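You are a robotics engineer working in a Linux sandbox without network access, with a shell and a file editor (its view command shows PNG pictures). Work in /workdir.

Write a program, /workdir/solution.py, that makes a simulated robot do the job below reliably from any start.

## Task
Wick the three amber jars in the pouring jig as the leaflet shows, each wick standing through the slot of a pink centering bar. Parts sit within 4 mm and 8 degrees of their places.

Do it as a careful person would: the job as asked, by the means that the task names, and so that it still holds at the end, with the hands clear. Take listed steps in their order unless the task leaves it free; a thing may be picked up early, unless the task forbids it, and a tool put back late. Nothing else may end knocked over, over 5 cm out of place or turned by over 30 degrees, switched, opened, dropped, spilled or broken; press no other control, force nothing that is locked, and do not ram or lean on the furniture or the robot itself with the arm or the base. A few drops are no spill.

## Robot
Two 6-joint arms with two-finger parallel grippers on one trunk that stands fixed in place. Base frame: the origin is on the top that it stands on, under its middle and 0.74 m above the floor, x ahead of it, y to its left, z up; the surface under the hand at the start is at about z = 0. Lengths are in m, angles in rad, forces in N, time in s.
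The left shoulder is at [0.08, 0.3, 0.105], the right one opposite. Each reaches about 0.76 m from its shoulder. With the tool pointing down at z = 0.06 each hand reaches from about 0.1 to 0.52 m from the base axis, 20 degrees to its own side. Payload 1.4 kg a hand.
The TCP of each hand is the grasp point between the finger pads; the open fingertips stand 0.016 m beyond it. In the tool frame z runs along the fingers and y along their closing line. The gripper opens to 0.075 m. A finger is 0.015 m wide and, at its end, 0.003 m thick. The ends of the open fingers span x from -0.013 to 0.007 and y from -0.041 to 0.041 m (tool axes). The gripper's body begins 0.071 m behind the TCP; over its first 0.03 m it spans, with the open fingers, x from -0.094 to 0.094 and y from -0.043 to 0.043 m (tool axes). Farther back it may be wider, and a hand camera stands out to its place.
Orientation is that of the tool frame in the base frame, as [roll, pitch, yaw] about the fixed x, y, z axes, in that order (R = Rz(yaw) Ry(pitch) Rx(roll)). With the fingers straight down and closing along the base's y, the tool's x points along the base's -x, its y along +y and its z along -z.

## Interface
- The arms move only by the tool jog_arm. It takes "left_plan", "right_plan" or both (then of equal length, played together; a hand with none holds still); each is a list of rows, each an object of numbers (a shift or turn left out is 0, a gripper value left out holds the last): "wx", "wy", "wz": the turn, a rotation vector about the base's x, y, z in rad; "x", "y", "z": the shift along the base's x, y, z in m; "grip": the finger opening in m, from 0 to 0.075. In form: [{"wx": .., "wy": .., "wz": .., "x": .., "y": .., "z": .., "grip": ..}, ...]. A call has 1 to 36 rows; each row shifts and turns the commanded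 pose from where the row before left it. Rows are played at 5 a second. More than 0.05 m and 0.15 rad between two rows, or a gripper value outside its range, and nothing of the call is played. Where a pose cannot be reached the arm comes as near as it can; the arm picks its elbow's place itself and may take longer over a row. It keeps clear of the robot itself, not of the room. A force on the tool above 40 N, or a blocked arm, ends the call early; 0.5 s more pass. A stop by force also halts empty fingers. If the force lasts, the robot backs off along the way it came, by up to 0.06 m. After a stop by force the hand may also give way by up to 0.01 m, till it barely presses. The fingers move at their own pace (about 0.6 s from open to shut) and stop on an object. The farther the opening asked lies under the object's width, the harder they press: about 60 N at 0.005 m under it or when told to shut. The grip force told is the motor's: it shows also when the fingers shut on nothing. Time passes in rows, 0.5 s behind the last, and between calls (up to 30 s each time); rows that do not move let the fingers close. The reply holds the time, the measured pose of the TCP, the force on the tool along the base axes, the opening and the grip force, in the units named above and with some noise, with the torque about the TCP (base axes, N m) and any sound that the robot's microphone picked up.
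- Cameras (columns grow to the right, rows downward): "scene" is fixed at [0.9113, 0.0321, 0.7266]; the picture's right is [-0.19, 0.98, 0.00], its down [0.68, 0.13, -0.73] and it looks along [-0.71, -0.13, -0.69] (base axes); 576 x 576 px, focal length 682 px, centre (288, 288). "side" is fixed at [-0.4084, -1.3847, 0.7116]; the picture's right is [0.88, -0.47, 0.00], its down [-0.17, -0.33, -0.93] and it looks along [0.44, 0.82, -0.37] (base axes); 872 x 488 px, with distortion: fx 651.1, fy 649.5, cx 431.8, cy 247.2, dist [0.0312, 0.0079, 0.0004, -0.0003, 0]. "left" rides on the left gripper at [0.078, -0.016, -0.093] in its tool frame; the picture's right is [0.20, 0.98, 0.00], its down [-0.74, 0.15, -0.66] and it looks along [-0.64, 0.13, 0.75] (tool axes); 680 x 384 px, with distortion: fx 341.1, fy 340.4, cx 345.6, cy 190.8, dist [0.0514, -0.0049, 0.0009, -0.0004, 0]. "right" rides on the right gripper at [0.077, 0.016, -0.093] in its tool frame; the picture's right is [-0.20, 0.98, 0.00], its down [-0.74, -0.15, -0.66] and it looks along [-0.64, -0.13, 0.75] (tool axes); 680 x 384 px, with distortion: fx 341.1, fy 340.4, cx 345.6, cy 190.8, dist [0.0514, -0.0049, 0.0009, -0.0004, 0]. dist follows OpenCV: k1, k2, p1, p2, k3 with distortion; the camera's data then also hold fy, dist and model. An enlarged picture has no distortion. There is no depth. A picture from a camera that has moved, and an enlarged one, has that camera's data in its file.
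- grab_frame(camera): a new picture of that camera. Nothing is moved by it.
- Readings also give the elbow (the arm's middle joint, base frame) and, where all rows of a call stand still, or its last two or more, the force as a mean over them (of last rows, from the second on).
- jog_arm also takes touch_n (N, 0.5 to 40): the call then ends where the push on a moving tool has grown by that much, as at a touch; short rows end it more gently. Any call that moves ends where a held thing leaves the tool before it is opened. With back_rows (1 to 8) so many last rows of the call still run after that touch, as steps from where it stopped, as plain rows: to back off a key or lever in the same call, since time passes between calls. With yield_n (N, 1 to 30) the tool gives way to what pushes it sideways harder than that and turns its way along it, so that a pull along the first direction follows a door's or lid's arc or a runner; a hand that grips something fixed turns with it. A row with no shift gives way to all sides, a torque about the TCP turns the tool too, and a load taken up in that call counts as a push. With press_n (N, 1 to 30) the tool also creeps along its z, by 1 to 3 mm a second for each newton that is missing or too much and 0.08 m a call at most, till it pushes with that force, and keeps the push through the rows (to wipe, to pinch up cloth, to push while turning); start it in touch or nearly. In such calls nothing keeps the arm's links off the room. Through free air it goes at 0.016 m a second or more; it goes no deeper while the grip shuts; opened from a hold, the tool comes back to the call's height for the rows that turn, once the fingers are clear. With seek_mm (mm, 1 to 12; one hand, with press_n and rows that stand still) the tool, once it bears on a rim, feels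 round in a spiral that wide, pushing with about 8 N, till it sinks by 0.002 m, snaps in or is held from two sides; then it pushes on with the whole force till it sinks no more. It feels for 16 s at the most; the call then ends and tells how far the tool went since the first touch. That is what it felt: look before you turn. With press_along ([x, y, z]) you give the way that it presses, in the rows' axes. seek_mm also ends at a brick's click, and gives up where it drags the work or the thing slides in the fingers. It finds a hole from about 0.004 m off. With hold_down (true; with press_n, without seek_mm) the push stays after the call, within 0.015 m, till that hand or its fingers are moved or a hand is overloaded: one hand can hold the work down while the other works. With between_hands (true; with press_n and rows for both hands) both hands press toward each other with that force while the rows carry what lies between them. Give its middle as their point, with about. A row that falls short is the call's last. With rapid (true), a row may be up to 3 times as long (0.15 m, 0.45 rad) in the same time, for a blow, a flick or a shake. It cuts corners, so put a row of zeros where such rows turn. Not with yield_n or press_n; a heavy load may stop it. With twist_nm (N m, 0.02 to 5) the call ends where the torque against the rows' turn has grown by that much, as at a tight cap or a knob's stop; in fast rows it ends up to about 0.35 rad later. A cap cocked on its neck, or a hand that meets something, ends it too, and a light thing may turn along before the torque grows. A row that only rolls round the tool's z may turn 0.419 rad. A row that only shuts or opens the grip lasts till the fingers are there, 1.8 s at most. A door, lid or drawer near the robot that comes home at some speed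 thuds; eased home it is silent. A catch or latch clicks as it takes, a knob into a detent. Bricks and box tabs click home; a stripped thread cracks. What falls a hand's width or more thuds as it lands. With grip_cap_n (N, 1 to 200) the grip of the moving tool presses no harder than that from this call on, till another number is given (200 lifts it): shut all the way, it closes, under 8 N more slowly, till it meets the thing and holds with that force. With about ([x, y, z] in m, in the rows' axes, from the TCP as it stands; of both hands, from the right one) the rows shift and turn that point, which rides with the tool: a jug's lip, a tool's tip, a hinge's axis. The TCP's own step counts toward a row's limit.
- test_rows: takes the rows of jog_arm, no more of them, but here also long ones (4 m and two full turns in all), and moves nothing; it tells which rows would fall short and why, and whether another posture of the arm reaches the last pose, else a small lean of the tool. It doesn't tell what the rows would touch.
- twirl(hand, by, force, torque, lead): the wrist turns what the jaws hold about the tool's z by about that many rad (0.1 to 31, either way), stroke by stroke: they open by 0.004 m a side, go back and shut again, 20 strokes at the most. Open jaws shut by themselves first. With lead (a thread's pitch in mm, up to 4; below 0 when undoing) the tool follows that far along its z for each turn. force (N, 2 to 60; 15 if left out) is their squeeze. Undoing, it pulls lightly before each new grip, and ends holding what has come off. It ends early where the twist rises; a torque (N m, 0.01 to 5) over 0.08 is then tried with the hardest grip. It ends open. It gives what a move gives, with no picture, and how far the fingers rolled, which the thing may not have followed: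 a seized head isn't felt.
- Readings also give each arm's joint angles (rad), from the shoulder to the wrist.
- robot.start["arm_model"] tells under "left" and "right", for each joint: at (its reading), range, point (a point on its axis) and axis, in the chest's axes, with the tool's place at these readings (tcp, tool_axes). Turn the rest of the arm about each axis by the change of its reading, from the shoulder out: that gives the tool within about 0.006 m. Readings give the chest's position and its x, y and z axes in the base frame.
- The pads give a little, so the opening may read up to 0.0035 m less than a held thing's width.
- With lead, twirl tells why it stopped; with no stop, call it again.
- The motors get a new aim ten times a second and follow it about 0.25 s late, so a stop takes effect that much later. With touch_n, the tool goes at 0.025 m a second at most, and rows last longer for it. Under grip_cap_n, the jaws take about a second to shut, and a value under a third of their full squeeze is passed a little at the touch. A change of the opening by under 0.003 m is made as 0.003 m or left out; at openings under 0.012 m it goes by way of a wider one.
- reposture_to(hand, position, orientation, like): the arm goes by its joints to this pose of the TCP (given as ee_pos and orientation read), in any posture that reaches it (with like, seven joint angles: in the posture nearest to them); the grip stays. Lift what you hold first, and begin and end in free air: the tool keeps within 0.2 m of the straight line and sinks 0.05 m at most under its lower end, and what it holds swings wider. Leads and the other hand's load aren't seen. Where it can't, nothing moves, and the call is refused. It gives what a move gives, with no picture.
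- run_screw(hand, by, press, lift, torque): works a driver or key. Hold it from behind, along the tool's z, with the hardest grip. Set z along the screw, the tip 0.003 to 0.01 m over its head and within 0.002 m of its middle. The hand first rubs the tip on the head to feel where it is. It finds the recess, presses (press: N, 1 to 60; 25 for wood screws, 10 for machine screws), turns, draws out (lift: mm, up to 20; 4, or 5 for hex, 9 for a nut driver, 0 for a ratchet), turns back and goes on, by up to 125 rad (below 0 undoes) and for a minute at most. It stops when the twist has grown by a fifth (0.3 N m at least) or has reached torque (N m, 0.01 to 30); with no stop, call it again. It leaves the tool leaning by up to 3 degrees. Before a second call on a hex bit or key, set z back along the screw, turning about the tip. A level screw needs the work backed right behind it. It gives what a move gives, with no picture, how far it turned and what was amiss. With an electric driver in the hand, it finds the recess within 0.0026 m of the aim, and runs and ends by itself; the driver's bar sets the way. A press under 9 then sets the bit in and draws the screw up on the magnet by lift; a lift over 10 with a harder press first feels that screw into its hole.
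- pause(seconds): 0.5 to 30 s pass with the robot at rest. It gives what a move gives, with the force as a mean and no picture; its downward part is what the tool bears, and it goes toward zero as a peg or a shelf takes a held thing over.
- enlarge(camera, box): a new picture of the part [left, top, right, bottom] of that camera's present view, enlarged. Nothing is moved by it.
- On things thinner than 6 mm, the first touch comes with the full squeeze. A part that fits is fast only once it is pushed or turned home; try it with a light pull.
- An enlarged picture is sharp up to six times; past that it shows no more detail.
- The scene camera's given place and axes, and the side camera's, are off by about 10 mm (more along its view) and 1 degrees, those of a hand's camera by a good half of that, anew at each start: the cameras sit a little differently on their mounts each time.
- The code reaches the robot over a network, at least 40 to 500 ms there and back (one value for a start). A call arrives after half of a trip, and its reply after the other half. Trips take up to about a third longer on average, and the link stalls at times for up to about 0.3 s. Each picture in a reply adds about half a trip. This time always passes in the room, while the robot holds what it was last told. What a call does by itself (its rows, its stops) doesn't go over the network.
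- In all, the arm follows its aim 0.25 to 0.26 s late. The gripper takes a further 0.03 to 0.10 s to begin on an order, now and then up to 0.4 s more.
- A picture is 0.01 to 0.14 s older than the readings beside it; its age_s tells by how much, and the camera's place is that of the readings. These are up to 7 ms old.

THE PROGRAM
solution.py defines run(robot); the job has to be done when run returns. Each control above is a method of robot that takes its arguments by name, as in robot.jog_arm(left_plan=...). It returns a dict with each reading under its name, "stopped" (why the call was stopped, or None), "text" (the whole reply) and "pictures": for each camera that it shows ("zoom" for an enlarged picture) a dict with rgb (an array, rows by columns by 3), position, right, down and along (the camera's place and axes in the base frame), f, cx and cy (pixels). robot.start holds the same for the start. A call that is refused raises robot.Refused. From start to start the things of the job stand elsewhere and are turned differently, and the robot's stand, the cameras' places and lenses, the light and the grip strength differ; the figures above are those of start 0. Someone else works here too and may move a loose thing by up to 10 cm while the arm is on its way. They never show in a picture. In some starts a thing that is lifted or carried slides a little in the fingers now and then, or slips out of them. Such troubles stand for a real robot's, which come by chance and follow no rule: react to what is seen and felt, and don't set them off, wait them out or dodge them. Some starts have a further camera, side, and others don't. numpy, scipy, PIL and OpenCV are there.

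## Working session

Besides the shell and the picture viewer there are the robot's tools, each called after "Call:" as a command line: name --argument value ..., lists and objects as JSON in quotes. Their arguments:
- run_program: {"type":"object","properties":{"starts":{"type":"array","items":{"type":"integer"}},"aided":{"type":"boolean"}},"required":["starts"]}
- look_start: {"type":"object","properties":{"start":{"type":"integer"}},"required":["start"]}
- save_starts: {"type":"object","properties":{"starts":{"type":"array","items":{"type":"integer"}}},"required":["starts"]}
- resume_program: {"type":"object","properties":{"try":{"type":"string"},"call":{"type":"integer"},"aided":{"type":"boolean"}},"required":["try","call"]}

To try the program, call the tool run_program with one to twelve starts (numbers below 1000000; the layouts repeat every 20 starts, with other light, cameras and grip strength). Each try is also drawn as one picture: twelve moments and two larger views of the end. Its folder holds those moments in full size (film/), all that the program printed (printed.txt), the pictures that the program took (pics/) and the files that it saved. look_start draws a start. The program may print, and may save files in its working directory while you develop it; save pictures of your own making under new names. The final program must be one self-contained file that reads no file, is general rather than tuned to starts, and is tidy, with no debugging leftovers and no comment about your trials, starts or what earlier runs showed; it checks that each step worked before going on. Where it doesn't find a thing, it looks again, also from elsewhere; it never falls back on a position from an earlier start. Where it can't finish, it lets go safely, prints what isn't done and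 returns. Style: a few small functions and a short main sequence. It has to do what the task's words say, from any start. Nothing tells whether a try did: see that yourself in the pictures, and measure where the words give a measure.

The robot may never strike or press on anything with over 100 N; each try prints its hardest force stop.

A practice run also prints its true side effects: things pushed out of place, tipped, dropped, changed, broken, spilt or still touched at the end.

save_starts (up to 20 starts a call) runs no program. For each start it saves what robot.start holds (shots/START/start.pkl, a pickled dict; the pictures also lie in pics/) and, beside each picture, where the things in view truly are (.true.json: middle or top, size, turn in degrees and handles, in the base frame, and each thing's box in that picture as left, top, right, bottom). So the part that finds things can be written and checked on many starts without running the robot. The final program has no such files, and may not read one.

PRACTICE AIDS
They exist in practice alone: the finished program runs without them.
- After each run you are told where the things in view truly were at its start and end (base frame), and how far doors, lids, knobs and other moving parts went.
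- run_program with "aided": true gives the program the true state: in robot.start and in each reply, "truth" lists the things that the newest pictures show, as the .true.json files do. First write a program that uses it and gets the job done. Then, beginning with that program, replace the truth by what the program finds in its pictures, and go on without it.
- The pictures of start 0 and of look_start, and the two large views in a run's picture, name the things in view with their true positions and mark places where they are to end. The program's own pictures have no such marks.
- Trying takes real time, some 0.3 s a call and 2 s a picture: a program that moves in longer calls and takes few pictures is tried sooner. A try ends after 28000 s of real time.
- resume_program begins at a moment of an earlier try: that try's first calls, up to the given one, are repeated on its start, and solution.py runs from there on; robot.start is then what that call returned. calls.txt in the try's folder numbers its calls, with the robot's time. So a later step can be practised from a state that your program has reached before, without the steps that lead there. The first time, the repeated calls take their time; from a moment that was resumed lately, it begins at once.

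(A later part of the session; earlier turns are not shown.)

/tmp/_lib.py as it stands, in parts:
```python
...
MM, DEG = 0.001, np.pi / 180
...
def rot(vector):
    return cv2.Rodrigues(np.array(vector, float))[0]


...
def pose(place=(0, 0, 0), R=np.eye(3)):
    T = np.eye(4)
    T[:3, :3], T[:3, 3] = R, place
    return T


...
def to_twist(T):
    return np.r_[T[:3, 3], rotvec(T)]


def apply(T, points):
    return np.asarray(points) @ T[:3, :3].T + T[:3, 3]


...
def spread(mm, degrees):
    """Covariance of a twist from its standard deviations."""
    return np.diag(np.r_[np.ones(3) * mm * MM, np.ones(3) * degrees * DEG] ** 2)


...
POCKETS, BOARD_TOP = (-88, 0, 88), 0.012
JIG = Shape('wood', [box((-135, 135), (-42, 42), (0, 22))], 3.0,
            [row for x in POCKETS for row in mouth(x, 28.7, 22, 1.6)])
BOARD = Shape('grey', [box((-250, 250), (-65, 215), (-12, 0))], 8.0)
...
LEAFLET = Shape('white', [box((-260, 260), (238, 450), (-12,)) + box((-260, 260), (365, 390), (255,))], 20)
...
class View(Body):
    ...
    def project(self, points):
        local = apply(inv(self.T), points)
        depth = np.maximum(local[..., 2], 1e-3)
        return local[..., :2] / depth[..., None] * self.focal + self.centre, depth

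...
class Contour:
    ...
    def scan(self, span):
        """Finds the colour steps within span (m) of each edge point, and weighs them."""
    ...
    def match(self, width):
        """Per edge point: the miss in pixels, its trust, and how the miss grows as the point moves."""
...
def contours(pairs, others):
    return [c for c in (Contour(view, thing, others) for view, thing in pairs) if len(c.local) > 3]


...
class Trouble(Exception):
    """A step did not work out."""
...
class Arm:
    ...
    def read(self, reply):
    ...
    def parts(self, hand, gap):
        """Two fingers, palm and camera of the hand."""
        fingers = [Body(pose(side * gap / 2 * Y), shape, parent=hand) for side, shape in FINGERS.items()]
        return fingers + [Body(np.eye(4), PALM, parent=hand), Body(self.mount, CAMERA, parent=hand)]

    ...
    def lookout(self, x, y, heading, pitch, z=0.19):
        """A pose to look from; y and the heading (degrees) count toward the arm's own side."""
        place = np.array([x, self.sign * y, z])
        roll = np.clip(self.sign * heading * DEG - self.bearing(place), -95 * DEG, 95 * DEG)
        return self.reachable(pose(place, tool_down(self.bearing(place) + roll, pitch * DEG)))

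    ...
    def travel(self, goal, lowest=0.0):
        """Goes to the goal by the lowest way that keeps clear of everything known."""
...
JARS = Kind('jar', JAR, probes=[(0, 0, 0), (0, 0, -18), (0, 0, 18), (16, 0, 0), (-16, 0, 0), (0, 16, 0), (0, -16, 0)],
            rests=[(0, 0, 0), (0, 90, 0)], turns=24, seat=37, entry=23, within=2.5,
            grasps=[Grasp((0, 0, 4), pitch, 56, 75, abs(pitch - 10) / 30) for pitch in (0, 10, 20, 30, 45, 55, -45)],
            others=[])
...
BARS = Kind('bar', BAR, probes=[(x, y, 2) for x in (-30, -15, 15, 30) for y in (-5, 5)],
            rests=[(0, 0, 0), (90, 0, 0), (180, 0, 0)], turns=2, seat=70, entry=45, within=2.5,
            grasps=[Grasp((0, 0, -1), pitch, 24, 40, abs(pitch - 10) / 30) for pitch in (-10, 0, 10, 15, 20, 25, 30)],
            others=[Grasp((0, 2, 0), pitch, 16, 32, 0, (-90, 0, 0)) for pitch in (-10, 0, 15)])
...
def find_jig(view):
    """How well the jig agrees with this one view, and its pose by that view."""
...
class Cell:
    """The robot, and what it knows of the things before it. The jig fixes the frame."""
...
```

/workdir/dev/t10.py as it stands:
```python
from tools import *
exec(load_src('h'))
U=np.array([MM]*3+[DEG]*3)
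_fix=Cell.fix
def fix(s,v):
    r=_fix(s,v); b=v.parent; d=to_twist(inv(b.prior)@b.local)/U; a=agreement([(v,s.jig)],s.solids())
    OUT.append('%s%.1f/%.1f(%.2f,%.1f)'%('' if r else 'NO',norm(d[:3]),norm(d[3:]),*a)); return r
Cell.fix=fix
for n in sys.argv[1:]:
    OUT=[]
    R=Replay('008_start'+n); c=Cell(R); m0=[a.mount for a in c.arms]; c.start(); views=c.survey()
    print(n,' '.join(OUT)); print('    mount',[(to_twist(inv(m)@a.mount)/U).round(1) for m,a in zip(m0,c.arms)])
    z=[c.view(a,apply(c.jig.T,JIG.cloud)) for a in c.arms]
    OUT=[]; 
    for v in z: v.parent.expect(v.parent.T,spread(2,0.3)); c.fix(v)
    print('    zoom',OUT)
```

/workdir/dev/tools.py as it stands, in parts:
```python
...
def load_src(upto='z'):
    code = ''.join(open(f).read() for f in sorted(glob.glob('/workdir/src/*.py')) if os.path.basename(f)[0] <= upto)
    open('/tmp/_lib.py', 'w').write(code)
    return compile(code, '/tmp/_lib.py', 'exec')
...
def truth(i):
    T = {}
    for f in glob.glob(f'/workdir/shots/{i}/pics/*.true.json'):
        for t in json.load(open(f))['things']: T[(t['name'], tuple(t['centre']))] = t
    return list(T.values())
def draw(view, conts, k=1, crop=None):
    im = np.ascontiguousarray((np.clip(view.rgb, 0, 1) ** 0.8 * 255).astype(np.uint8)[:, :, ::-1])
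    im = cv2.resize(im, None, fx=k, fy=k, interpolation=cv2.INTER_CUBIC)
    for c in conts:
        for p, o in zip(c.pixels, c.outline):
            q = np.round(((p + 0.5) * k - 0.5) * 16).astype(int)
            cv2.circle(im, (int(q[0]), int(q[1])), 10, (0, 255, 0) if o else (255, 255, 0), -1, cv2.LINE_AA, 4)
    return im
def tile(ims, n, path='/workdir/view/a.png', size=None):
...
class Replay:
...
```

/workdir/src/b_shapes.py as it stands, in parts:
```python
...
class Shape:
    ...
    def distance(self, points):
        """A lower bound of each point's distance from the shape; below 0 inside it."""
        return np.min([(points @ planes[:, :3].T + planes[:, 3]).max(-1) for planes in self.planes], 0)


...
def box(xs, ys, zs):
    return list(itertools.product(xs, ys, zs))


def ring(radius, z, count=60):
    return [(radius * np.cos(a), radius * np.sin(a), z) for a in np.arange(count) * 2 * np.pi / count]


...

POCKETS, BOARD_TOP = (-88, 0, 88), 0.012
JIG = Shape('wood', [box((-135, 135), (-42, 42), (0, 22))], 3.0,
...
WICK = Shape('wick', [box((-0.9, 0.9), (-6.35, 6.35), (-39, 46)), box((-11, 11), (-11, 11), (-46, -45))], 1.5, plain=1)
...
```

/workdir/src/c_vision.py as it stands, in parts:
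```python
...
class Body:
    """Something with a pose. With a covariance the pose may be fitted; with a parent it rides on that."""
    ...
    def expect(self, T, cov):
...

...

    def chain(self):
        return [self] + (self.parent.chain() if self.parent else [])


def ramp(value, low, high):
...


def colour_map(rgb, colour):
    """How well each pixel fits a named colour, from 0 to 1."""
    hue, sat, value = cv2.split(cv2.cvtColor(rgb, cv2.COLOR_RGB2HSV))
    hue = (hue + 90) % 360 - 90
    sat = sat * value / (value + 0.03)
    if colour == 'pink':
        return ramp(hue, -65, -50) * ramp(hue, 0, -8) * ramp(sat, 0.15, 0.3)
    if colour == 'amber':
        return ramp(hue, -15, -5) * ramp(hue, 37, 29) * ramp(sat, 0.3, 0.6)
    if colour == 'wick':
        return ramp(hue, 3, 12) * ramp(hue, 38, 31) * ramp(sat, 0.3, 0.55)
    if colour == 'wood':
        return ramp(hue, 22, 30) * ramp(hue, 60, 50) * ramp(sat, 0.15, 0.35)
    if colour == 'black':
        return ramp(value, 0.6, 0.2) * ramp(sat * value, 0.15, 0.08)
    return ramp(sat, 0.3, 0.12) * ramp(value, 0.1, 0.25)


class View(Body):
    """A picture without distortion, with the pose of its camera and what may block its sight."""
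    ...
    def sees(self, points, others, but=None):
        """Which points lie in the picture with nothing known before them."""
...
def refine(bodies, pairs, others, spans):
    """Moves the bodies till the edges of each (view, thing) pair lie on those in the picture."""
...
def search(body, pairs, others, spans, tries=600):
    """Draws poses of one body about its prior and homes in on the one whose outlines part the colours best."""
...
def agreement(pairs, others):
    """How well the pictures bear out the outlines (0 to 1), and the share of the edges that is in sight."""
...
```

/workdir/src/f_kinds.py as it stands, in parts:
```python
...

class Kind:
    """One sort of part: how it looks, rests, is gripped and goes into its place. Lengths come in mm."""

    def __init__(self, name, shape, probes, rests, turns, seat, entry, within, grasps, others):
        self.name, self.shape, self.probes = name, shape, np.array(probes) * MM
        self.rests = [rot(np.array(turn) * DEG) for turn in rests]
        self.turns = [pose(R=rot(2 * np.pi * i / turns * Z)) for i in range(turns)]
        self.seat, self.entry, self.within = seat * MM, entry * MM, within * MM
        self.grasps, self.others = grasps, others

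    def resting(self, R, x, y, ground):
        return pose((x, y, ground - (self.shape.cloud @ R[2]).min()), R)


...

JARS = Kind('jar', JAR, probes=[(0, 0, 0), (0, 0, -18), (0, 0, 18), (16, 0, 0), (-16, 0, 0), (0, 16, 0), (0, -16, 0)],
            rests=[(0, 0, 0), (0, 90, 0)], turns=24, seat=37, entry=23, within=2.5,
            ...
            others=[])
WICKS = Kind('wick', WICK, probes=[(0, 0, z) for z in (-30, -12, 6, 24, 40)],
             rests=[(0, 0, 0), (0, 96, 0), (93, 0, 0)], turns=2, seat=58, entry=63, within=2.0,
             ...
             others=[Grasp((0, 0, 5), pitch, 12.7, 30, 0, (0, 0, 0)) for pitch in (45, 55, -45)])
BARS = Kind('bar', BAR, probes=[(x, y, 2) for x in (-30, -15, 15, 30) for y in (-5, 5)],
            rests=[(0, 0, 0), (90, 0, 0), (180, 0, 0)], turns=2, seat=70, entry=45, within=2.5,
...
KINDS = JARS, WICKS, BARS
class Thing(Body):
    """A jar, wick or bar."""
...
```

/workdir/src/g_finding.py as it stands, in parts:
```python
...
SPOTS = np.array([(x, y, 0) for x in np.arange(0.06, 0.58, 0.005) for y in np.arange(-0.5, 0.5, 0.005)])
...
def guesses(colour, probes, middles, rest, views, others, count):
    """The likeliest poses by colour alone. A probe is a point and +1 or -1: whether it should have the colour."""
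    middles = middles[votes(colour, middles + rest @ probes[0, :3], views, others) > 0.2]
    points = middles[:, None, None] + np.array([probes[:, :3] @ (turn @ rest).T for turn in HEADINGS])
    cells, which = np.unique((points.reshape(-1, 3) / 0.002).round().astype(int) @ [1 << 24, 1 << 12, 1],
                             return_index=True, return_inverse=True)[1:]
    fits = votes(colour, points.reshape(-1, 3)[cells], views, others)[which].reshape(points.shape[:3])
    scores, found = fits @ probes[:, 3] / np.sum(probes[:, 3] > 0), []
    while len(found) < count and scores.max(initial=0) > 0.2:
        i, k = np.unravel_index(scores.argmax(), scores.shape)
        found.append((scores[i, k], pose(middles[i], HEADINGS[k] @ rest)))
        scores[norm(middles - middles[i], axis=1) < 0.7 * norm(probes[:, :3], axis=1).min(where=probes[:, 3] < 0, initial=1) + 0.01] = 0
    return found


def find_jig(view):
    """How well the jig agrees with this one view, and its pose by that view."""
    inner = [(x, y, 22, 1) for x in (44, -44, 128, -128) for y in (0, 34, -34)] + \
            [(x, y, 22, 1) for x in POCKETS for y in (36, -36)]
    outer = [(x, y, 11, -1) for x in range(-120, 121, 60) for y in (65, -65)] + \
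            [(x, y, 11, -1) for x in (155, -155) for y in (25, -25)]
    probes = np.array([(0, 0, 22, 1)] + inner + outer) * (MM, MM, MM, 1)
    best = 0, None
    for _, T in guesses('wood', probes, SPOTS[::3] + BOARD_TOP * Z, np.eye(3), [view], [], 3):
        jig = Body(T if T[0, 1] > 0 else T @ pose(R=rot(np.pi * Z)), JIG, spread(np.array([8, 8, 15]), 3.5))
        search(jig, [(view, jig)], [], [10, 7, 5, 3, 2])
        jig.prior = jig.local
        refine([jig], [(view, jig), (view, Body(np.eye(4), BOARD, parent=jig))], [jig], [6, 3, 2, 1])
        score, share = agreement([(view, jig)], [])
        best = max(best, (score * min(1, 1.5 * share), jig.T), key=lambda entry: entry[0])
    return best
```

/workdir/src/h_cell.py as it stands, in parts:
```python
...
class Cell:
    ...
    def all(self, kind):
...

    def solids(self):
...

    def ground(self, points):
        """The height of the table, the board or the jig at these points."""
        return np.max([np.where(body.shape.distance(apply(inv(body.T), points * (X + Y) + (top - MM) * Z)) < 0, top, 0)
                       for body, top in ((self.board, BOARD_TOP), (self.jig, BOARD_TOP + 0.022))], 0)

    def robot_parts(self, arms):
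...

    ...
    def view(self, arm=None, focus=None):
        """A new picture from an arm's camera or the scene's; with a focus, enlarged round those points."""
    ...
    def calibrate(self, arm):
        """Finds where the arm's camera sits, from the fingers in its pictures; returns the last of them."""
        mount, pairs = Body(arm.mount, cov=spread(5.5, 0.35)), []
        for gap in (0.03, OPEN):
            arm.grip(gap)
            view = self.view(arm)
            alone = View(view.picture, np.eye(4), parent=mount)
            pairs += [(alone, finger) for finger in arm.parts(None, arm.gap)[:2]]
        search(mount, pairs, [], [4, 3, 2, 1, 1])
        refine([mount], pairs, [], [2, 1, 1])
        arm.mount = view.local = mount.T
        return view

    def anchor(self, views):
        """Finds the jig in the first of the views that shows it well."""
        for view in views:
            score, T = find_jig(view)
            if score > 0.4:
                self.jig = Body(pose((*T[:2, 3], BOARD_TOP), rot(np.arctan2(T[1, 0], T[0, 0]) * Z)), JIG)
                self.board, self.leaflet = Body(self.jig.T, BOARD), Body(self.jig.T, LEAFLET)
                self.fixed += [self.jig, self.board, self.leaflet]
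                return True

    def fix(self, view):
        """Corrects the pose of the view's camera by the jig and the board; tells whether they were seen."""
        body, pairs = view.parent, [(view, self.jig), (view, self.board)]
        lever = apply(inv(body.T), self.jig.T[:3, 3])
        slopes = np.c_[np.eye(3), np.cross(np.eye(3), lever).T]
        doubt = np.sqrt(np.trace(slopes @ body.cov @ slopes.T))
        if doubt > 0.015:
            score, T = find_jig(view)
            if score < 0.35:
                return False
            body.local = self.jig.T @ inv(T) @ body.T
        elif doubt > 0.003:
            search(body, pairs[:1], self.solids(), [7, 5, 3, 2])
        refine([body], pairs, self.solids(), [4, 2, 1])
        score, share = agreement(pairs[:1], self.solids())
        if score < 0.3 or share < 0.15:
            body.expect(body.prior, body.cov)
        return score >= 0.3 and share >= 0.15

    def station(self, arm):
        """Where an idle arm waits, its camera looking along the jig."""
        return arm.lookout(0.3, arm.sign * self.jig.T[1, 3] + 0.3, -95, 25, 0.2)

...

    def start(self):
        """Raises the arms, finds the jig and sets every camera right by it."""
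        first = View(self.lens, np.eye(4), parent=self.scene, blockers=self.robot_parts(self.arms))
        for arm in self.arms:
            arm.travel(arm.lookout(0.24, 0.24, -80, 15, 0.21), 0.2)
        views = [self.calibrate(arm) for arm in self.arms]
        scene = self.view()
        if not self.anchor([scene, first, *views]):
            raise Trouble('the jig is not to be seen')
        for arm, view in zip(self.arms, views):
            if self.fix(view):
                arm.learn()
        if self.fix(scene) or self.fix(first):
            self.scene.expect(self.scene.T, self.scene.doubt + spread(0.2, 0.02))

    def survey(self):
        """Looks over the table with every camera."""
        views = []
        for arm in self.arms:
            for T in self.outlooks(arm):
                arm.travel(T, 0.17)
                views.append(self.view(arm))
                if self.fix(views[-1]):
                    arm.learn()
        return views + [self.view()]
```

View /workdir/view/a.png

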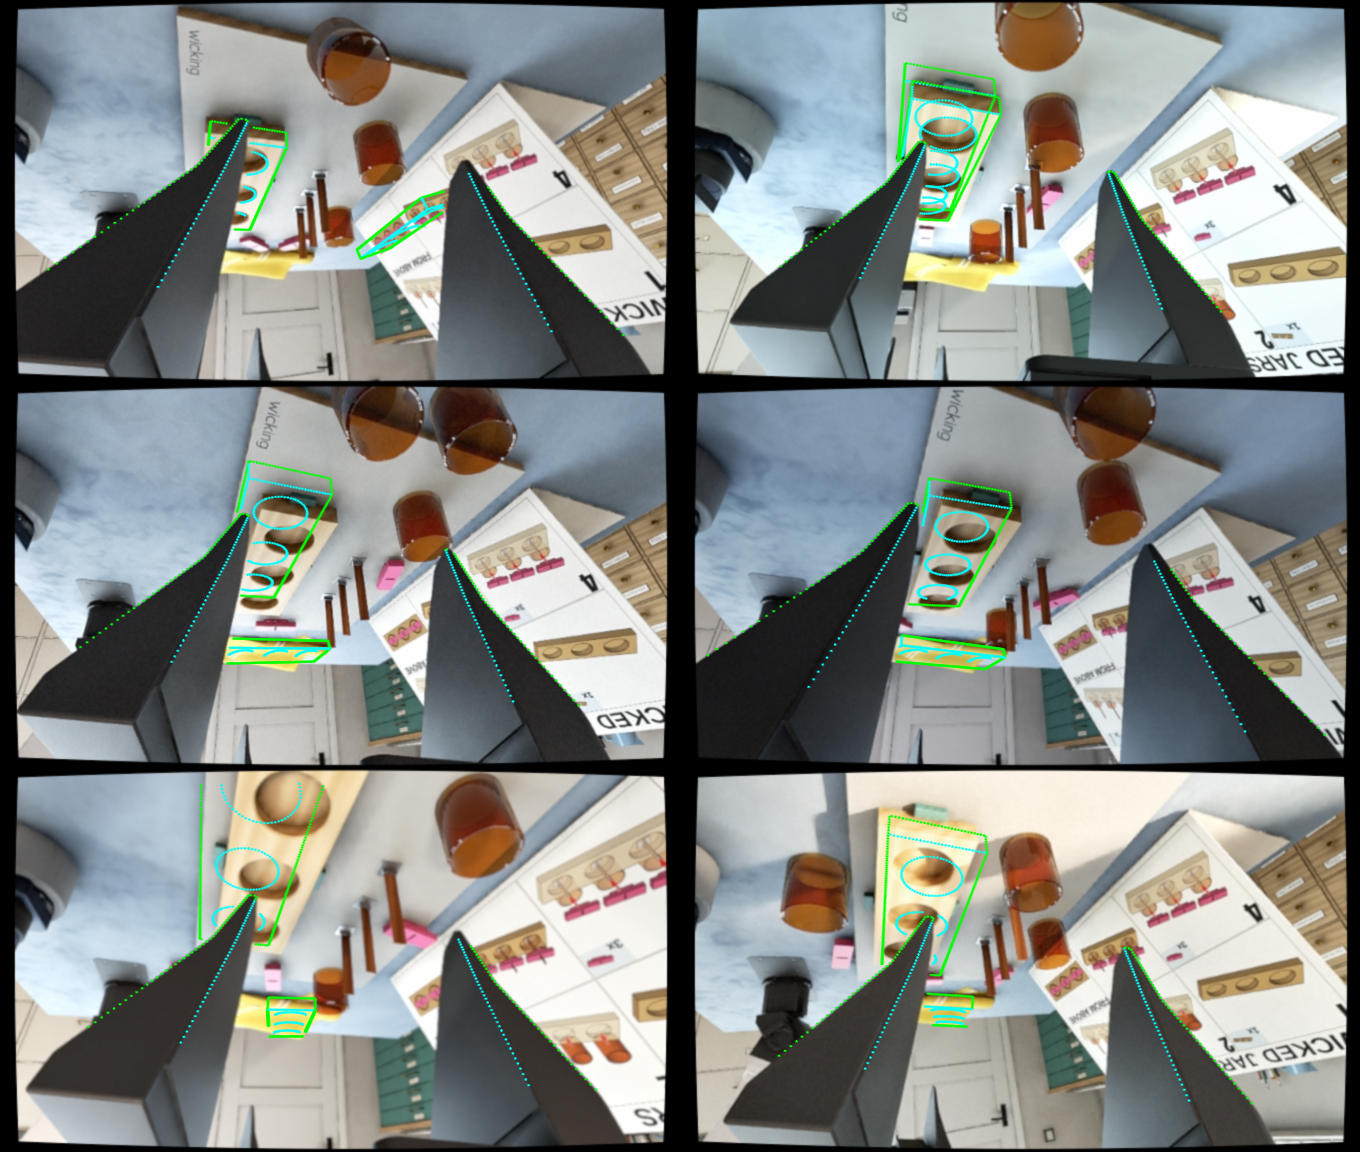

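```bash
cd /workdir; python3 - <<'EOF'
s=open('src/h_cell.py').read()
a=s.index('    def fix('); b=s.index('    def station(')
s=s[:a]+'''    def fix(self, view):
        """Corrects the pose of the view's camera by the jig and the board; tells whether they were seen."""
        body, pairs, best = view.parent, [(view, self.jig), (view, self.board)], (0.3, None, None)
        for spans in ([], [5, 3, 2], [12, 9, 7, 5, 3, 2]):
            body.local = body.prior
            search(body, pairs[:1], self.solids(), spans)
            refine([body], pairs, self.solids(), [5, 3, 2, 1])
            score, share = agreement(pairs[:1], self.solids())
            if score > best[0] + 0.02 and share > 0.15:
                best = score, body.local, body.doubt
        body.local, body.doubt = (body.prior, body.cov) if best[1] is None else best[1:]
        return best[1] is not None

'''+s[b:]
a=s.index('    def anchor('); b=s.index('    def fix(')
s=s[:a]+'''    def anchor(self, view):
        """Looks for the jig in a view; if it is there, it becomes the frame and sets that camera right."""
        score, T = find_jig(view)
        if score > 0.42:
            self.jig = Body(pose((*T[:2, 3], BOARD_TOP), rot(np.arctan2(T[1, 0], T[0, 0]) * Z)), JIG)
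            self.board, self.leaflet = Body(self.jig.T, BOARD), Body(self.jig.T, LEAFLET)
            self.fixed += [self.jig, self.board, self.leaflet]
            view.parent.local = self.jig.T @ inv(T) @ view.parent.T
            refine([view.parent], [(view, self.jig), (view, self.board)], self.solids(), [2, 1])
        return score > 0.42

'''+s[b:]
a=s.index('    def start('); b=s.index('    def survey(')
s=s[:a]+'''    def start(self):
        """Raises the arms, calibrates their cameras and finds the jig."""
        first = View(self.lens, np.eye(4), parent=self.scene, blockers=self.robot_parts(self.arms))
        for arm in self.arms:
            arm.travel(arm.lookout(0.24, 0.24, -80, 15, 0.21), 0.2)
        for arm in self.arms:
            self.calibrate(arm)
        found = self.anchor(self.view()) or self.anchor(first)
        for x, y, heading in ((0.3, 0.42, -60), (0.15, 0.5, 20), (0.2, 0.17, -30)):
            if not found:
                for arm in self.arms:
                    arm.travel(arm.lookout(x, y, heading, 10, 0.21), 0.2)
                found = any(self.anchor(self.view(arm)) for arm in (None, *self.arms))
        if not found:
            raise Trouble('the jig is not to be seen')
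        self.scene.expect(self.scene.T, self.scene.doubt + spread(0.2, 0.02))

'''+s[b:]
s=s.replace('''            view = self.view(arm)
            alone = View(view.picture, np.eye(4), parent=mount)
            pairs += [(alone, finger) for finger in arm.parts(None, arm.gap)[:2]]
''','''            view = View(self.view(arm).picture, np.eye(4), parent=mount)
            pairs += [(view, finger) for finger in arm.parts(None, arm.gap)[:2]]
''').replace('''        arm.mount = view.local = mount.T
        return view
''','''        arm.mount = mount.T
''').replace("from the fingers in its pictures; returns the last of them.","from the fingers in its pictures.").replace("cov=spread(5.5, 0.35)), []","cov=spread(np.array([4.5, 4.5, 9]), 0.4)), []").replace("[4, 3, 2, 1, 1])\n        refine([mount]","[5, 4, 3, 2, 1.5, 1, 1])\n        refine([mount]")
open('src/h_cell.py','w').write(s)
s=open('src/c_vision.py').read()
s=s.replace("ramp(hue, 22, 30) * ramp(hue, 60, 50)","ramp(hue, 22, 30) * ramp(hue, 55, 47)")
open('src/c_vision.py','w').write(s)
s=open('dev/t10.py').read()
s=s.replace("OUT.append('%s%.1f/%.1f(%.2f,%.1f)'%('' if r else 'NO',norm(d[:3]),norm(d[3:]),*a))","e=d*U; OUT.append('%s%.1f/%.1f m%.0f(%.2f,%.1f)'%('' if r else 'NO',norm(d[:3]),norm(d[3:]),e@inv(b.cov)@e,*a) if a[1]>0.05 else '-')")
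s=s.replace("print('    zoom',OUT)","print('    zoom',OUT)\n").replace("Cell.fix=fix\n","Cell.fix=fix\n_ref=refine\ndef refine(b,p,o,s):\n    _ref(b,p,o,s)\n    if s==[2,1,1]: print('    fingers %.2f'%agreement(p,o)[0],end='')\n")
open('dev/t10.py','w').write(s)
EOF
cd dev; export OMP_NUM_THREADS=1; (python3 t10.py 20 7 8 29 >/tmp/o1 & python3 t10.py 14 35 19 23 > /tmp/o2; wait); cat /tmp/o1 /tmp/o2
```

```text
    fingers 0.79    fingers 0.6920 11.8/5.4 m3(0.56,1.0) 3.7/0.4 m4(0.54,0.8) - 5.5/0.7 m1(0.37,1.0) 7.2/1.2 m0(0.58,1.0) 1.3/0.3 m1(0.58,0.7) 1.3/0.4 m1(0.72,1.0) 2.5/0.2 m2(0.52,0.7)
    mount [array([-2. ,  2.9, -5.4, -0.4,  0.3, -0.2]), array([ 0.5, -9.8, -3.2,  0.2, -0.1, -0.1])]
    zoom ['0.8/0.1 m0(0.55,1.0)', '0.6/0.1 m0(0.72,0.7)']
    fingers 0.80    fingers 0.817 7.9/4.1 m2(0.54,1.0) 5.4/0.4 m3(0.56,0.7) 0.9/0.3 m1(0.47,1.0) 1.8/0.4 m2(0.42,0.7) 3.2/1.8 m0(0.52,1.0) 4.5/0.2 m3(0.48,0.8) - 3.8/0.7 m1(0.49,0.9)
    mount [array([-1. ,  1.9, -8.8, -0.5,  0. ,  0.2]), array([ 0.2,  1.2, -5.3,  0. , -0.1, -0.1])]
    zoom ['1.1/0.1 m0(0.64,0.7)', '0.8/0.1 m0(0.71,0.9)']
    fingers 0.84    fingers 0.708 15.2/2.3 m1(0.60,1.0) 4.9/0.4 m2(0.53,0.7) - 9.2/0.8 m6(0.33,0.8) 16.0/2.3 m1(0.56,1.0) 3.0/0.1 m1(0.58,0.7) 0.5/0.1 m1(0.54,1.0) 1.6/0.6 m1(0.58,1.0)
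    mount [array([-5.5,  1.1, 11.9, -0.2,  0.6, -0.3]), array([-8.5, -3.7, -1. ,  0.3,  0.2,  0.1])]
    zoom ['0.4/0.1 m0(0.44,0.8)', '0.5/0.0 m0(0.74,1.0)']
    fingers 0.77    fingers 0.7329 28.9/6.5 m5(0.58,1.0) 5.0/0.7 m7(0.50,0.8) - NO0.0/0.0 m0(0.07,0.7) 19.5/3.1 m1(0.58,1.0) 9.9/1.0 m6(0.53,0.8) - 5.8/1.4 m5(0.57,0.7)
    mount [array([ 3.2, -0.7, -9.8,  0. ,  0.1,  0.8]), array([-2.8, -2.1, -6.6, -0.2, -1.1, -0.3])]
    zoom ['3.5/1.0 m14(0.36,0.7)', '0.7/0.1 m0(0.78,0.7)']
    fingers 0.83    fingers 0.6814 31.9/2.9 m2(0.55,1.0) 6.5/0.2 m4(0.53,0.8) - NO0.0/0.0 m0(0.05,0.9) 29.3/0.7 m2(0.51,0.9) 4.1/0.4 m2(0.46,0.8) - 4.6/1.2 m3(0.54,0.6)
    mount [array([-0.9,  0.4, -0. ,  0.2, -0. , -0.1]), array([-3.7,  3. , -3.6, -0.4,  0.2, -0.5])]
    zoom ['6.2/0.6 m14(0.38,0.9)', '0.9/0.1 m0(0.72,0.6)']
    fingers 0.86    fingers 0.6835 8.0/4.2 m1(0.58,0.9) 5.8/0.3 m4(0.48,0.7) - NO0.0/0.0 m0(0.07,1.0) 12.9/1.7 m1(0.56,1.0) 1.1/0.2 m1(0.55,0.7) 1.1/0.4 m1(0.42,1.0) 1.7/0.3 m2(0.47,0.4)
    mount [array([-2.5,  0.8, 17.7,  0.1, -0.2,  0.2]), array([-3.6,  4.8, -1.5, -0.3, -0.5,  0.9])]
    zoom ['5.4/0.6 m11(0.35,1.0)', '1.1/0.1 m0(0.69,0.4)']
    fingers 0.81    fingers 0.8219 11.8/4.0 m1(0.47,0.9) 5.7/0.6 m3(0.47,0.8) - NO0.0/0.0 m0(0.05,0.8) 20.6/3.0 m1(0.47,1.0) 3.2/0.7 m4(0.41,0.8) - 9.5/1.3 m4(0.39,0.8)
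    mount [array([-2.9,  1.4,  1.9,  0.5, -0.5, -0.1]), array([ 4.2, -7.8, -5.9,  0.3,  0.4,  0.4])]
    zoom ['3.7/1.1 m17(0.46,0.8)', '1.2/0.2 m1(0.64,0.8)']
    fingers 0.80    fingers 0.7623 14.5/3.6 m2(0.48,1.0) 2.7/0.5 m4(0.44,0.8) - NO0.0/0.0 m0(0.08,0.7) 11.0/0.7 m0(0.50,0.9) 2.9/0.5 m1(0.40,0.8) - 4.8/1.3 m4(0.42,0.6)
    mount [array([-0.7, -5.2, -3.3, -0.1, -0.1,  0.3]), array([-3.3,  6.1,  8.6,  0.2,  0. , -0.2])]
    zoom ['5.1/0.5 m9(0.42,0.7)', '1.4/0.3 m1(0.57,0.6)']
```

```bash
cd /workdir/dev; cat > t11.py <<'EOF'
from tools import *
exec(load_src('h'))
IM=[]
for n in sys.argv[1:]:
    R=Replay('008_start'+n); c=Cell(R); c.start(); v=c.survey()[3]; b=v.parent
    search(b,[(v,c.jig)],c.solids(),[5,3,2]); refine([b],[(v,c.jig),(v,c.board)],c.solids(),[5,3,2,1])
    print(agreement([(v,c.jig)],c.solids()))
    px=v.project(c.jig.T[:3,3])[0].astype(int)*3
    im=draw(v,contours([(v,c.jig),(v,c.board)],c.solids()),3); im=np.pad(im,((300,300),(300,300),(0,0)))
    IM.append(im[px[1]+60:px[1]+540,px[0]:px[0]+600])
tile(IM,3)
EOF
export OMP_NUM_THREADS=1; python3 t11.py 8 29 14 35 19 23
```

```text
(np.float64(0.3410965593982812), 0.8436911487758946)
(np.float64(0.28755707968258565), 0.7427466150870407)
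(np.float64(0.30053335797585223), 0.9028436018957346)
(np.float64(0.2689949302441491), 0.9976470588235294)
(np.float64(0.307221210544918), 0.8348623853211009)
(np.float64(0.264141089514561), 0.7021276595744681)
```

View /workdir/view/a.png

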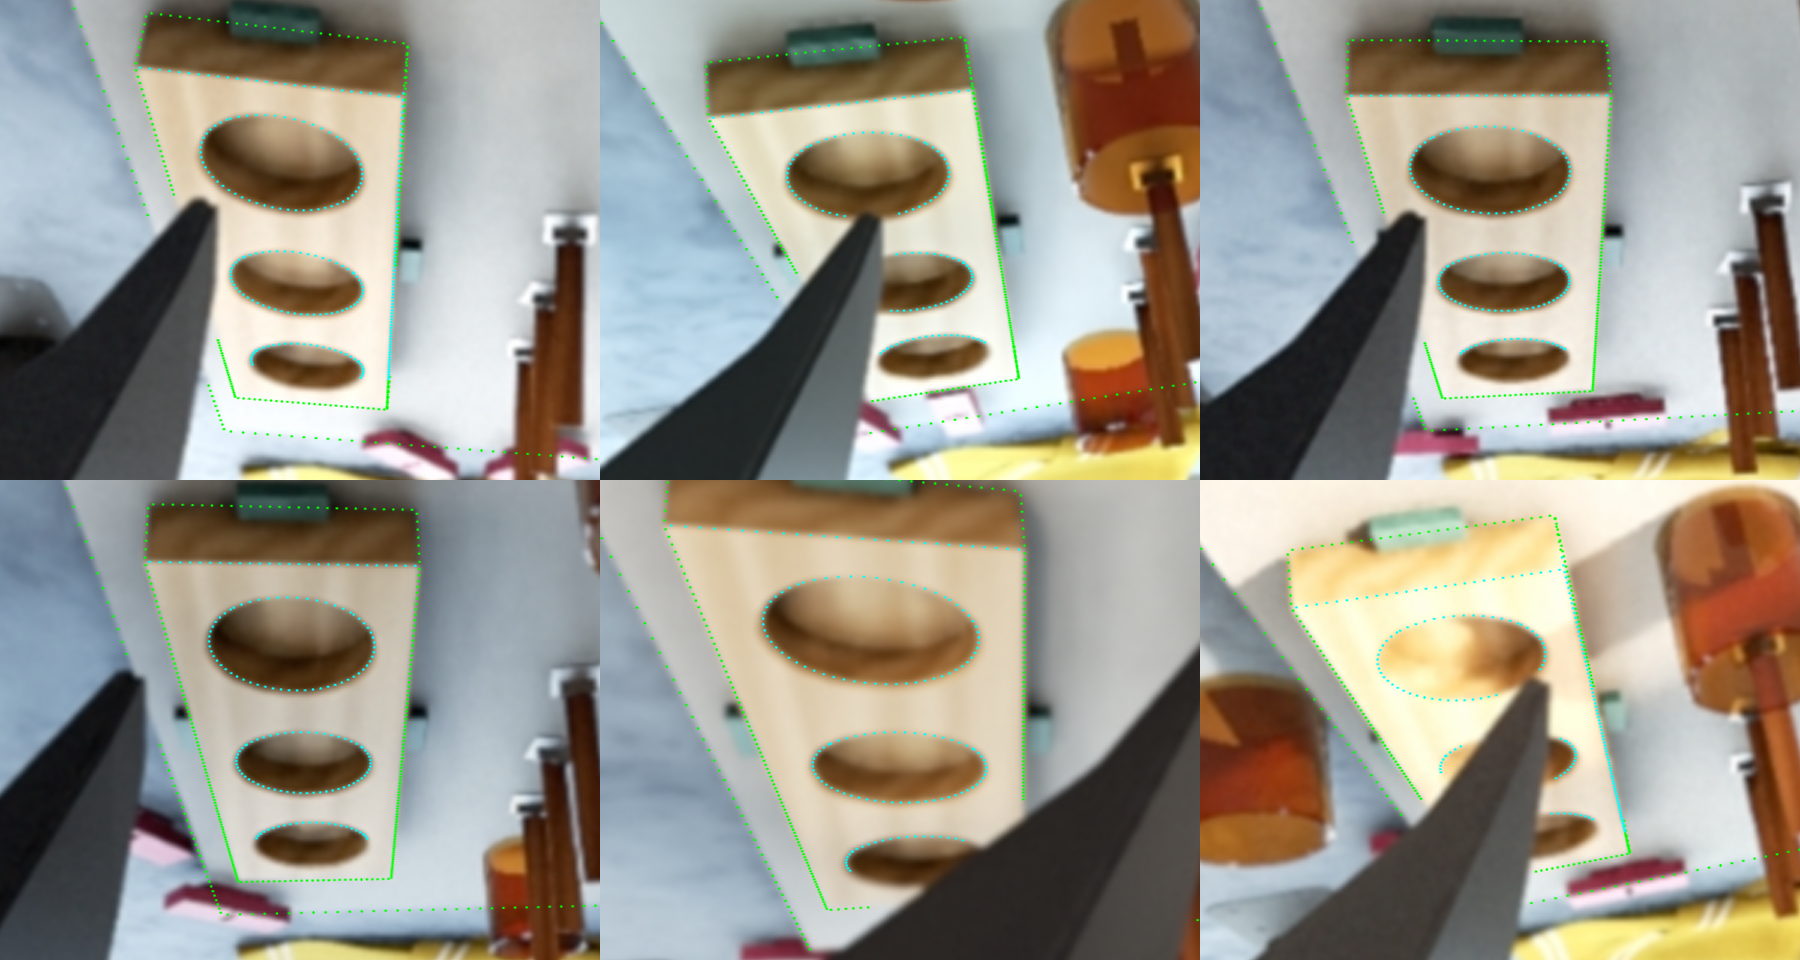

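```bash
cd /workdir; python3 - <<'EOF'
s=open('src/h_cell.py').read()
s=s.replace("(0.3, None, None)","(0.2, None, None)")
s=s.replace('''            if score > best[0] + 0.02 and share > 0.15:
''','''            if score > best[0] + 0.02 and share > 0.15 and body.surprise() < 40:
''')
open('src/h_cell.py','w').write(s)
s=open('src/c_vision.py').read()
s=s.replace('''    def chain(self):
''','''    def surprise(self):
        """The squared distance from the prior, in standard deviations."""
        off = to_twist(inv(self.prior) @ self.local)
        return off @ inv(self.cov) @ off

    def chain(self):
''')
open('src/c_vision.py','w').write(s)
s=open('src/f_kinds.py').read()
s=s.replace("self.name, self.shape, self.probes = name, shape, np.array(probes) * MM","self.name, self.shape, self.probes = name, shape, probes")
s=s.replace("probes=[(0, 0, 0), (0, 0, -18), (0, 0, 18), (16, 0, 0), (-16, 0, 0), (0, 16, 0), (0, -16, 0)],","probes=probes(ring(23, -24, 6) + ring(23, 24, 6), ring(42, 0, 6)),")
s=s.replace("probes=[(0, 0, z) for z in (-30, -12, 6, 24, 40)],","probes=probes([(0, 0, z) for z in (-32, -20, -10, 10, 20, 32, 42)], ring(16, 10, 4)),")
s=s.replace("probes=[(x, y, 2) for x in (-30, -15, 15, 30) for y in (-5, 5)],","probes=probes(box((-33, -17, 17, 33), (-8, 8), (2,)), box((-25, 25), (-24, 24), (0,)) + box((-50, 50), (0,), (0,))),")
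s=s.replace('''class Kind:''','''def probes(inner, outer):
    """Points that should (+1) and should not (-1) show a thing's colour, its origin first."""
    return np.array([(*p, 1) for p in [(0, 0, 0), *inner]] + [(*p, -1) for p in outer]) * (MM, MM, MM, 1)


class Kind:''')
open('src/f_kinds.py','w').write(s)
s=open('src/g_finding.py').read()
s=s.replace("scores[norm(middles - middles[i], axis=1) < 0.7 * norm(probes[:, :3], axis=1).min(where=probes[:, 3] < 0, initial=1) + 0.01] = 0","scores[norm(middles - middles[i], axis=1) < 0.025] = 0")
a=s.index("    inner = [(x, y, 22, 1)"); b=s.index("    best = 0, None")
s=s[:a]+'''    spots = probes(box((44, -44, 128, -128), (0, 34, -34), (0,)) + box(POCKETS, (36, -36), (0,)),
                   box(range(-120, 121, 60), (65, -65), (-11,)) + box((155, -155), (25, -25), (-11,)))
'''+s[b:]
s=s.replace("guesses('wood', probes, SPOTS[::3] + BOARD_TOP * Z, np.eye(3), [view], [], 3):\n        jig = Body(T if T[0, 1] > 0 else T @ pose(R=rot(np.pi * Z)), JIG,","guesses('wood', spots, SPOTS[::3] + JIG_TOP * Z, np.eye(3), [view], [], 4):\n        jig = Body(T @ pose((BOARD_TOP - JIG_TOP) * Z, rot(np.pi * (T[0, 1] < 0) * Z)), JIG,")
s+='''

def best_views(thing, views, others, count=4):
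    """The views that show most of the thing, largest."""
    points = apply(thing.T, thing.shape.cloud)
    worth = [view.sees(points, others, thing).mean() ** 2 * np.sqrt(view.focal[0] / view.project(points)[1].mean())
             for view in views]
    return [views[i] for i in np.argsort(worth)[::-1][:count] if worth[i] > 0.15 * max(worth) + 1]


def fit_loosely(thing, views, others):
    """Fits a thing that may be some millimetres off; returns how well it then agrees."""
    pairs = [(view, thing) for view in best_views(thing, views, others)]
    search(thing, pairs, others, [5, 4, 3, 2, 1.5])
    thing.prior = thing.local
    refine([thing], pairs, others, [3, 2, 1.5])
    return agreement(pairs, others)[0]


def find(cell, kind, views):
    """Adds the things of a kind that the views show and that are not known yet."""
    ground, hints = cell.ground(SPOTS), []
    for rest in kind.rests:
        middles = SPOTS + np.outer(ground - (kind.shape.cloud @ rest[2]).min(), Z)
        hints += guesses(kind.shape.colour, kind.probes, middles, rest, views, cell.solids(), 6)
    hints.sort(key=lambda hint: -hint[0])
    while hints and len(cell.all(kind)) < 3:
        near = [T for score, T in hints if norm((T - hints[0][1])[:2, 3]) < 0.025 and score > 0.6 * hints[0][0]]
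        tried = [Thing(kind, pose(T[:3, 3], rot(angle * DEG * Z) @ T[:3, :3])) for T in near for angle in kind.doubts(T)]
        scores = [fit_loosely(thing, views, cell.solids()) for thing in tried]
        thing = tried[np.argmax(scores)]
        DEBUG.append((kind.name, hints[0], list(zip(scores, tried))))
        if max(scores) > BELIEF and all(other.shape.distance(apply(inv(other.T), thing.T[:3, 3])) > 0.004 for other in cell.solids()):
            cell.things.append(thing)
        hints = [(score, T) for score, T in hints if norm((T - hints[0][1])[:2, 3]) >= 0.025 and
                 all(other.shape.distance(apply(inv(other.T), T[:3, 3])) > 0.004 for other in cell.things)]


BELIEF = 0.25
DEBUG = []


'''
open('src/g_finding.py','w').write(s)
s=open('src/f_kinds.py').read()
s=s.replace('''    def resting(self''','''    def doubts(self, T):
        """Headings (degrees from this pose) that colour alone does not tell apart."""
        if abs(T[2, 2]) < 0.5:
            return 0, 180
        return (0, 45, 90, 135) if self.shape is WICK else (0,)

    def resting(self''')
open('src/f_kinds.py','w').write(s)
s=open('src/b_shapes.py').read()
s=s.replace("POCKETS, BOARD_TOP = (-88, 0, 88), 0.012","POCKETS, BOARD_TOP, JIG_TOP = (-88, 0, 88), 0.012, 0.034")
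open('src/b_shapes.py','w').write(s)
s=open('src/h_cell.py').read()
s=s.replace("BOARD_TOP + 0.022","JIG_TOP")
open('src/h_cell.py','w').write(s)
EOF
cd dev; cat >> tools.py <<'EOF'
NAMES = {'amber jar': 'jar', 'wooden wick': 'wick', 'centering bar': 'bar'}
def to_true(cell, truth):
    """transform from the cell's frame to the true base frame"""
    j = [t for t in truth if t['name'] == 'pouring jig'][0]['centre']
    T = np.array([[0, 1, 0, j[0]], [-1, 0, 0, j[1]], [0, 0, 1, 0.012], [0, 0, 0, 1.]])
    return T @ np.linalg.inv(cell.jig.T)
def compare(W, kind, T, truth):
    T = W @ T; ts = [t for t in truth if NAMES.get(t['name']) == kind]
    t = min(ts, key=lambda t: np.linalg.norm(T[:3, 3] - t['centre'])); d = (T[:3, 3] - t['centre']) * 1000
    if np.linalg.norm(d) > 25: return 'FALSE %s' % T[:3, 3]
    yaw = np.degrees(np.arctan2(T[1, 0], T[0, 0])); tilt = np.degrees(np.arccos(np.clip(T[2, 2], -1, 1)))
    return '(%.0f %.0f %.0f' % tuple(d) + ('' if kind == 'jar' else ' y%.0f' % ((yaw - t['yaw'] + 90) % 180 - 90)) + ' t%.0f/%d)' % (tilt, t['tilt'])
EOF
cat > t12.py <<'EOF'
from tools import *
exec(load_src('h'))
import time
V='-v' in sys.argv
for n in [a for a in sys.argv[1:] if a!='-v']:
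    R=Replay(n if '_' in n else '008_start'+n); c=Cell(R); c.start(); views=c.survey()
    tr=truth(int(n.split('start')[-1])%20); W=to_true(c,tr); DEBUG.clear(); o=''
    for k in KINDS:
        t0=time.time(); find(c,k,views); o+='\n   %.0fs %s '%(time.time()-t0,k.name)+' '.join(compare(W,k.name,t.T,tr)+'%.2f'%[s for d in DEBUG for s,x in d[2] if x is t][0] for t in c.all(k))
    print(n,o)
    if V:
        for k,h,res in DEBUG: print('      ',k,'%.2f'%h[0],compare(W,k,h[1],tr),'->',' '.join('%.2f'%s+compare(W,k,t.T,tr) for s,t in res))
EOF
export OMP_NUM_THREADS=1; (python3 t12.py -v 20 >/tmp/o1 & python3 t12.py -v 7 > /tmp/o2; wait); cat /tmp/o1 /tmp/o2
```

```text
20 
   6s jar (-0 1 0 t1/0)0.28 (0 1 1 t1/0)0.43 (0 1 0 t1/0)0.36
   8s wick (0 0 -0 y-2 t0/0)0.73 (0 0 -0 y1 t0/0)0.70 (0 0 -1 y-0 t0/0)0.75
   6s bar (0 -1 -1 y-0 t89/90)0.42 (0 -0 0 y-0 t0/0)0.67 (0 -0 -0 y0 t1/0)0.68
       jar 0.75 (-3 1 -0 t0/0) -> 0.28(-0 1 0 t1/0) 0.17(-2 -1 -1 t105/0) 0.16(-1 -0 -0 t81/0)
       jar 0.74 (1 -1 -0 t0/0) -> 0.43(0 1 1 t1/0) 0.22(-1 3 1 t110/0) 0.21(-1 3 1 t71/0)
       jar 0.74 (-3 1 -0 t0/0) -> 0.36(0 1 0 t1/0) 0.23(-0 -0 1 t64/0) 0.24(-0 -0 0 t116/0)
       wick 0.83 (2 1 0 y27 t0/0) -> 0.73(0 0 -0 y-2 t0/0) 0.73(0 0 -0 y-2 t0/0) 0.72(0 0 -0 y-2 t0/0) 0.73(0 0 -0 y-2 t0/0)
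       wick 0.79 (2 1 0 y58 t0/0) -> 0.36(0 1 -0 y17 t1/0) 0.70(0 0 -0 y1 t0/0) 0.70(0 0 -0 y1 t0/0) 0.70(0 0 -0 y1 t0/0)
       wick 0.78 (2 1 0 y40 t0/0) -> 0.35(-0 3 -0 y33 t0/0) 0.27(0 0 -1 y50 t2/0) 0.75(0 0 -1 y-0 t0/0) 0.75(0 0 -1 y-0 t0/0)
       bar 0.82 (3 7 0 y-3 t90/90) -> 0.42(0 -1 -1 y-0 t89/90) 0.30(-1 -6 -8 y-1 t60/90) 0.30(-1 -3 -6 y-3 t15/90) 0.25(-1 -2 -2 y-7 t162/90)
       bar 0.81 (0 -3 0 y3 t180/0) -> 0.42(0 -0 5 y-0 t179/0) 0.67(0 -0 0 y-0 t0/0) 0.36(1 -1 1 y-1 t115/0) 0.32(0 -0 2 y-1 t67/0) 0.26(1 2 3 y-10 t93/0) 0.35(-0 -1 4 y-0 t126/0) 0.66(0 -0 0 y-0 t0/0)
       bar 0.80 (1 1 0 y4 t180/0) -> 0.30(0 -1 4 y0 t179/0) 0.68(0 -0 -0 y0 t1/0) 0.38(1 0 2 y-0 t39/0) 0.36(3 -0 -3 y1 t103/0)
7 
   7s jar (0 -0 0 t1/0)0.31 (-0 0 0 t19/17)0.31
   8s wick (0 0 -0 y-4 t0/0)0.74 (0 0 -1 y-1 t0/0)0.68 (0 -0 1 y2 t0/0)0.55
   5s bar (-2 -2 -3 y-0 t10/0)0.33 (0 -0 -0 y-0 t88/90)0.44 (-2 -0 -1 y-0 t19/19)0.37
       jar 0.77 (-1 1 -0 t0/0) -> 0.31(0 -0 0 t1/0) 0.20(-11 9 6 t101/0) 0.20(0 -2 1 t92/0)
       jar 0.72 (1 3 -0 t0/0) -> 0.18(0 -1 0 t2/0) 0.15(-1 -4 -2 t74/0) 0.16(-3 -4 -0 t106/0)
       jar 0.69 (3 4 -6 t0/17) -> 0.31(-0 0 0 t19/17) 0.19(-3 8 -8 t104/17) 0.20(-2 6 -6 t81/17)
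       jar 0.59 FALSE [ 0.43 -0.04  0.04] -> 0.14FALSE [ 0.43 -0.04  0.04] 0.14FALSE [ 0.43 -0.04  0.04]
       jar 0.57 FALSE [0.3  0.34 0.03] -> 0.01FALSE [0.29 0.32 0.02] 0.00FALSE [0.29 0.32 0.02]
       wick 0.80 (1 2 -0 y46 t0/0) -> 0.74(0 0 -0 y-4 t0/0) 0.38(3 -4 -2 y63 t0/0) 0.45(1 2 -1 y-47 t0/0) 0.74(0 0 -0 y-4 t0/0)
       wick 0.79 (-5 2 -0 y-80 t0/0) -> 0.68(0 0 -1 y-1 t0/0) 0.68(0 0 -1 y-1 t0/0) 0.68(0 0 -1 y-1 t0/0) 0.68(0 0 -1 y-1 t0/0)
       wick 0.72 (-0 -3 -0 y63 t0/0) -> 0.34(0 -0 -1 y57 t1/0) 0.34(0 -0 -1 y57 t1/0) 0.55(0 -0 1 y2 t0/0) 0.55(0 -0 1 y3 t0/0)
       bar 0.79 (-7 -3 4 y-9 t90/0) -> 0.29(-4 -1 -2 y1 t102/0) 0.23(-2 -1 -0 y-0 t85/0) 0.25(0 -1 -2 y-3 t168/0) 0.33(-2 -2 -3 y-0 t10/0)
       bar 0.74 (-1 -4 -4 y10 t0/90) -> 0.23(-3 0 -3 y7 t22/90) 0.26(-0 -2 3 y6 t88/90) 0.44(0 -0 -0 y-0 t88/90) 0.30(-0 0 0 y1 t150/90)
       bar 0.70 (-4 -13 -8 y-24 t180/19) -> 0.25(-2 -1 0 y-2 t160/19) 0.37(-2 -0 -1 y-0 t19/19) 0.21(-1 -2 -2 y-6 t82/19) 0.25(-1 -2 -1 y-5 t100/19)
```

```bash
cd /workdir/dev; cat >> tools.py <<'EOF'
def crop(view, thing, others, contours, size=300, extra=()):
    pts = thing.shape.cloud @ thing.T[:3, :3].T + thing.T[:3, 3]; px = view.project(pts)[0]
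    mid = (px.min(0) + px.max(0)) / 2; k = size / (np.ptp(px, axis=0).max() * 1.4 + 10)
    M = np.array([[k, 0, size / 2 - k * mid[0]], [0, k, size / 2 - k * mid[1]]])
    im = cv2.warpAffine((np.clip(view.rgb, 0, 1) ** 0.8 * 255).astype(np.uint8)[:, :, ::-1], M, (size, size), flags=cv2.INTER_CUBIC)
    for c in contours([(view, t) for t in (thing, *extra)], others):
        c.scan(0.002); tr = c.match(0.3)[1]
        for p, o, w in zip(c.pixels, c.outline, tr):
            q = np.round((k * (p - mid) + size / 2) * 16).astype(int)
            cv2.circle(im, (int(q[0]), int(q[1])), 14, ((0, 255, 0) if o else (255, 255, 0)) if w > 0.2 else (255, 0, 0), -1, cv2.LINE_AA, 4)
    return im
EOF
cat > t13.py <<'EOF'
from tools import *
exec(load_src('h'))
R=Replay('008_start7'); c=Cell(R); c.start(); views=c.survey(); BELIEF=0.15
find(c,JARS,views); find(c,BARS,views); IM=[]
for t in c.things:
    vs=best_views(t,views,c.solids(),5); print([views.index(v) for v in vs])
    IM+=[crop(v,t,c.solids(),contours) for v in vs]+[np.zeros((300,300,3),np.uint8)]*(5-len(vs))
tile(IM,5)
EOF
export OMP_NUM_THREADS=1; python3 t13.py
```

```text
[3, 7, 8, 2]
[6, 7, 3, 1, 4]
[2, 8, 5, 0, 7]
[7, 5, 8, 3]
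[6, 4, 8, 1, 0]
[6, 3, 4, 7]
```

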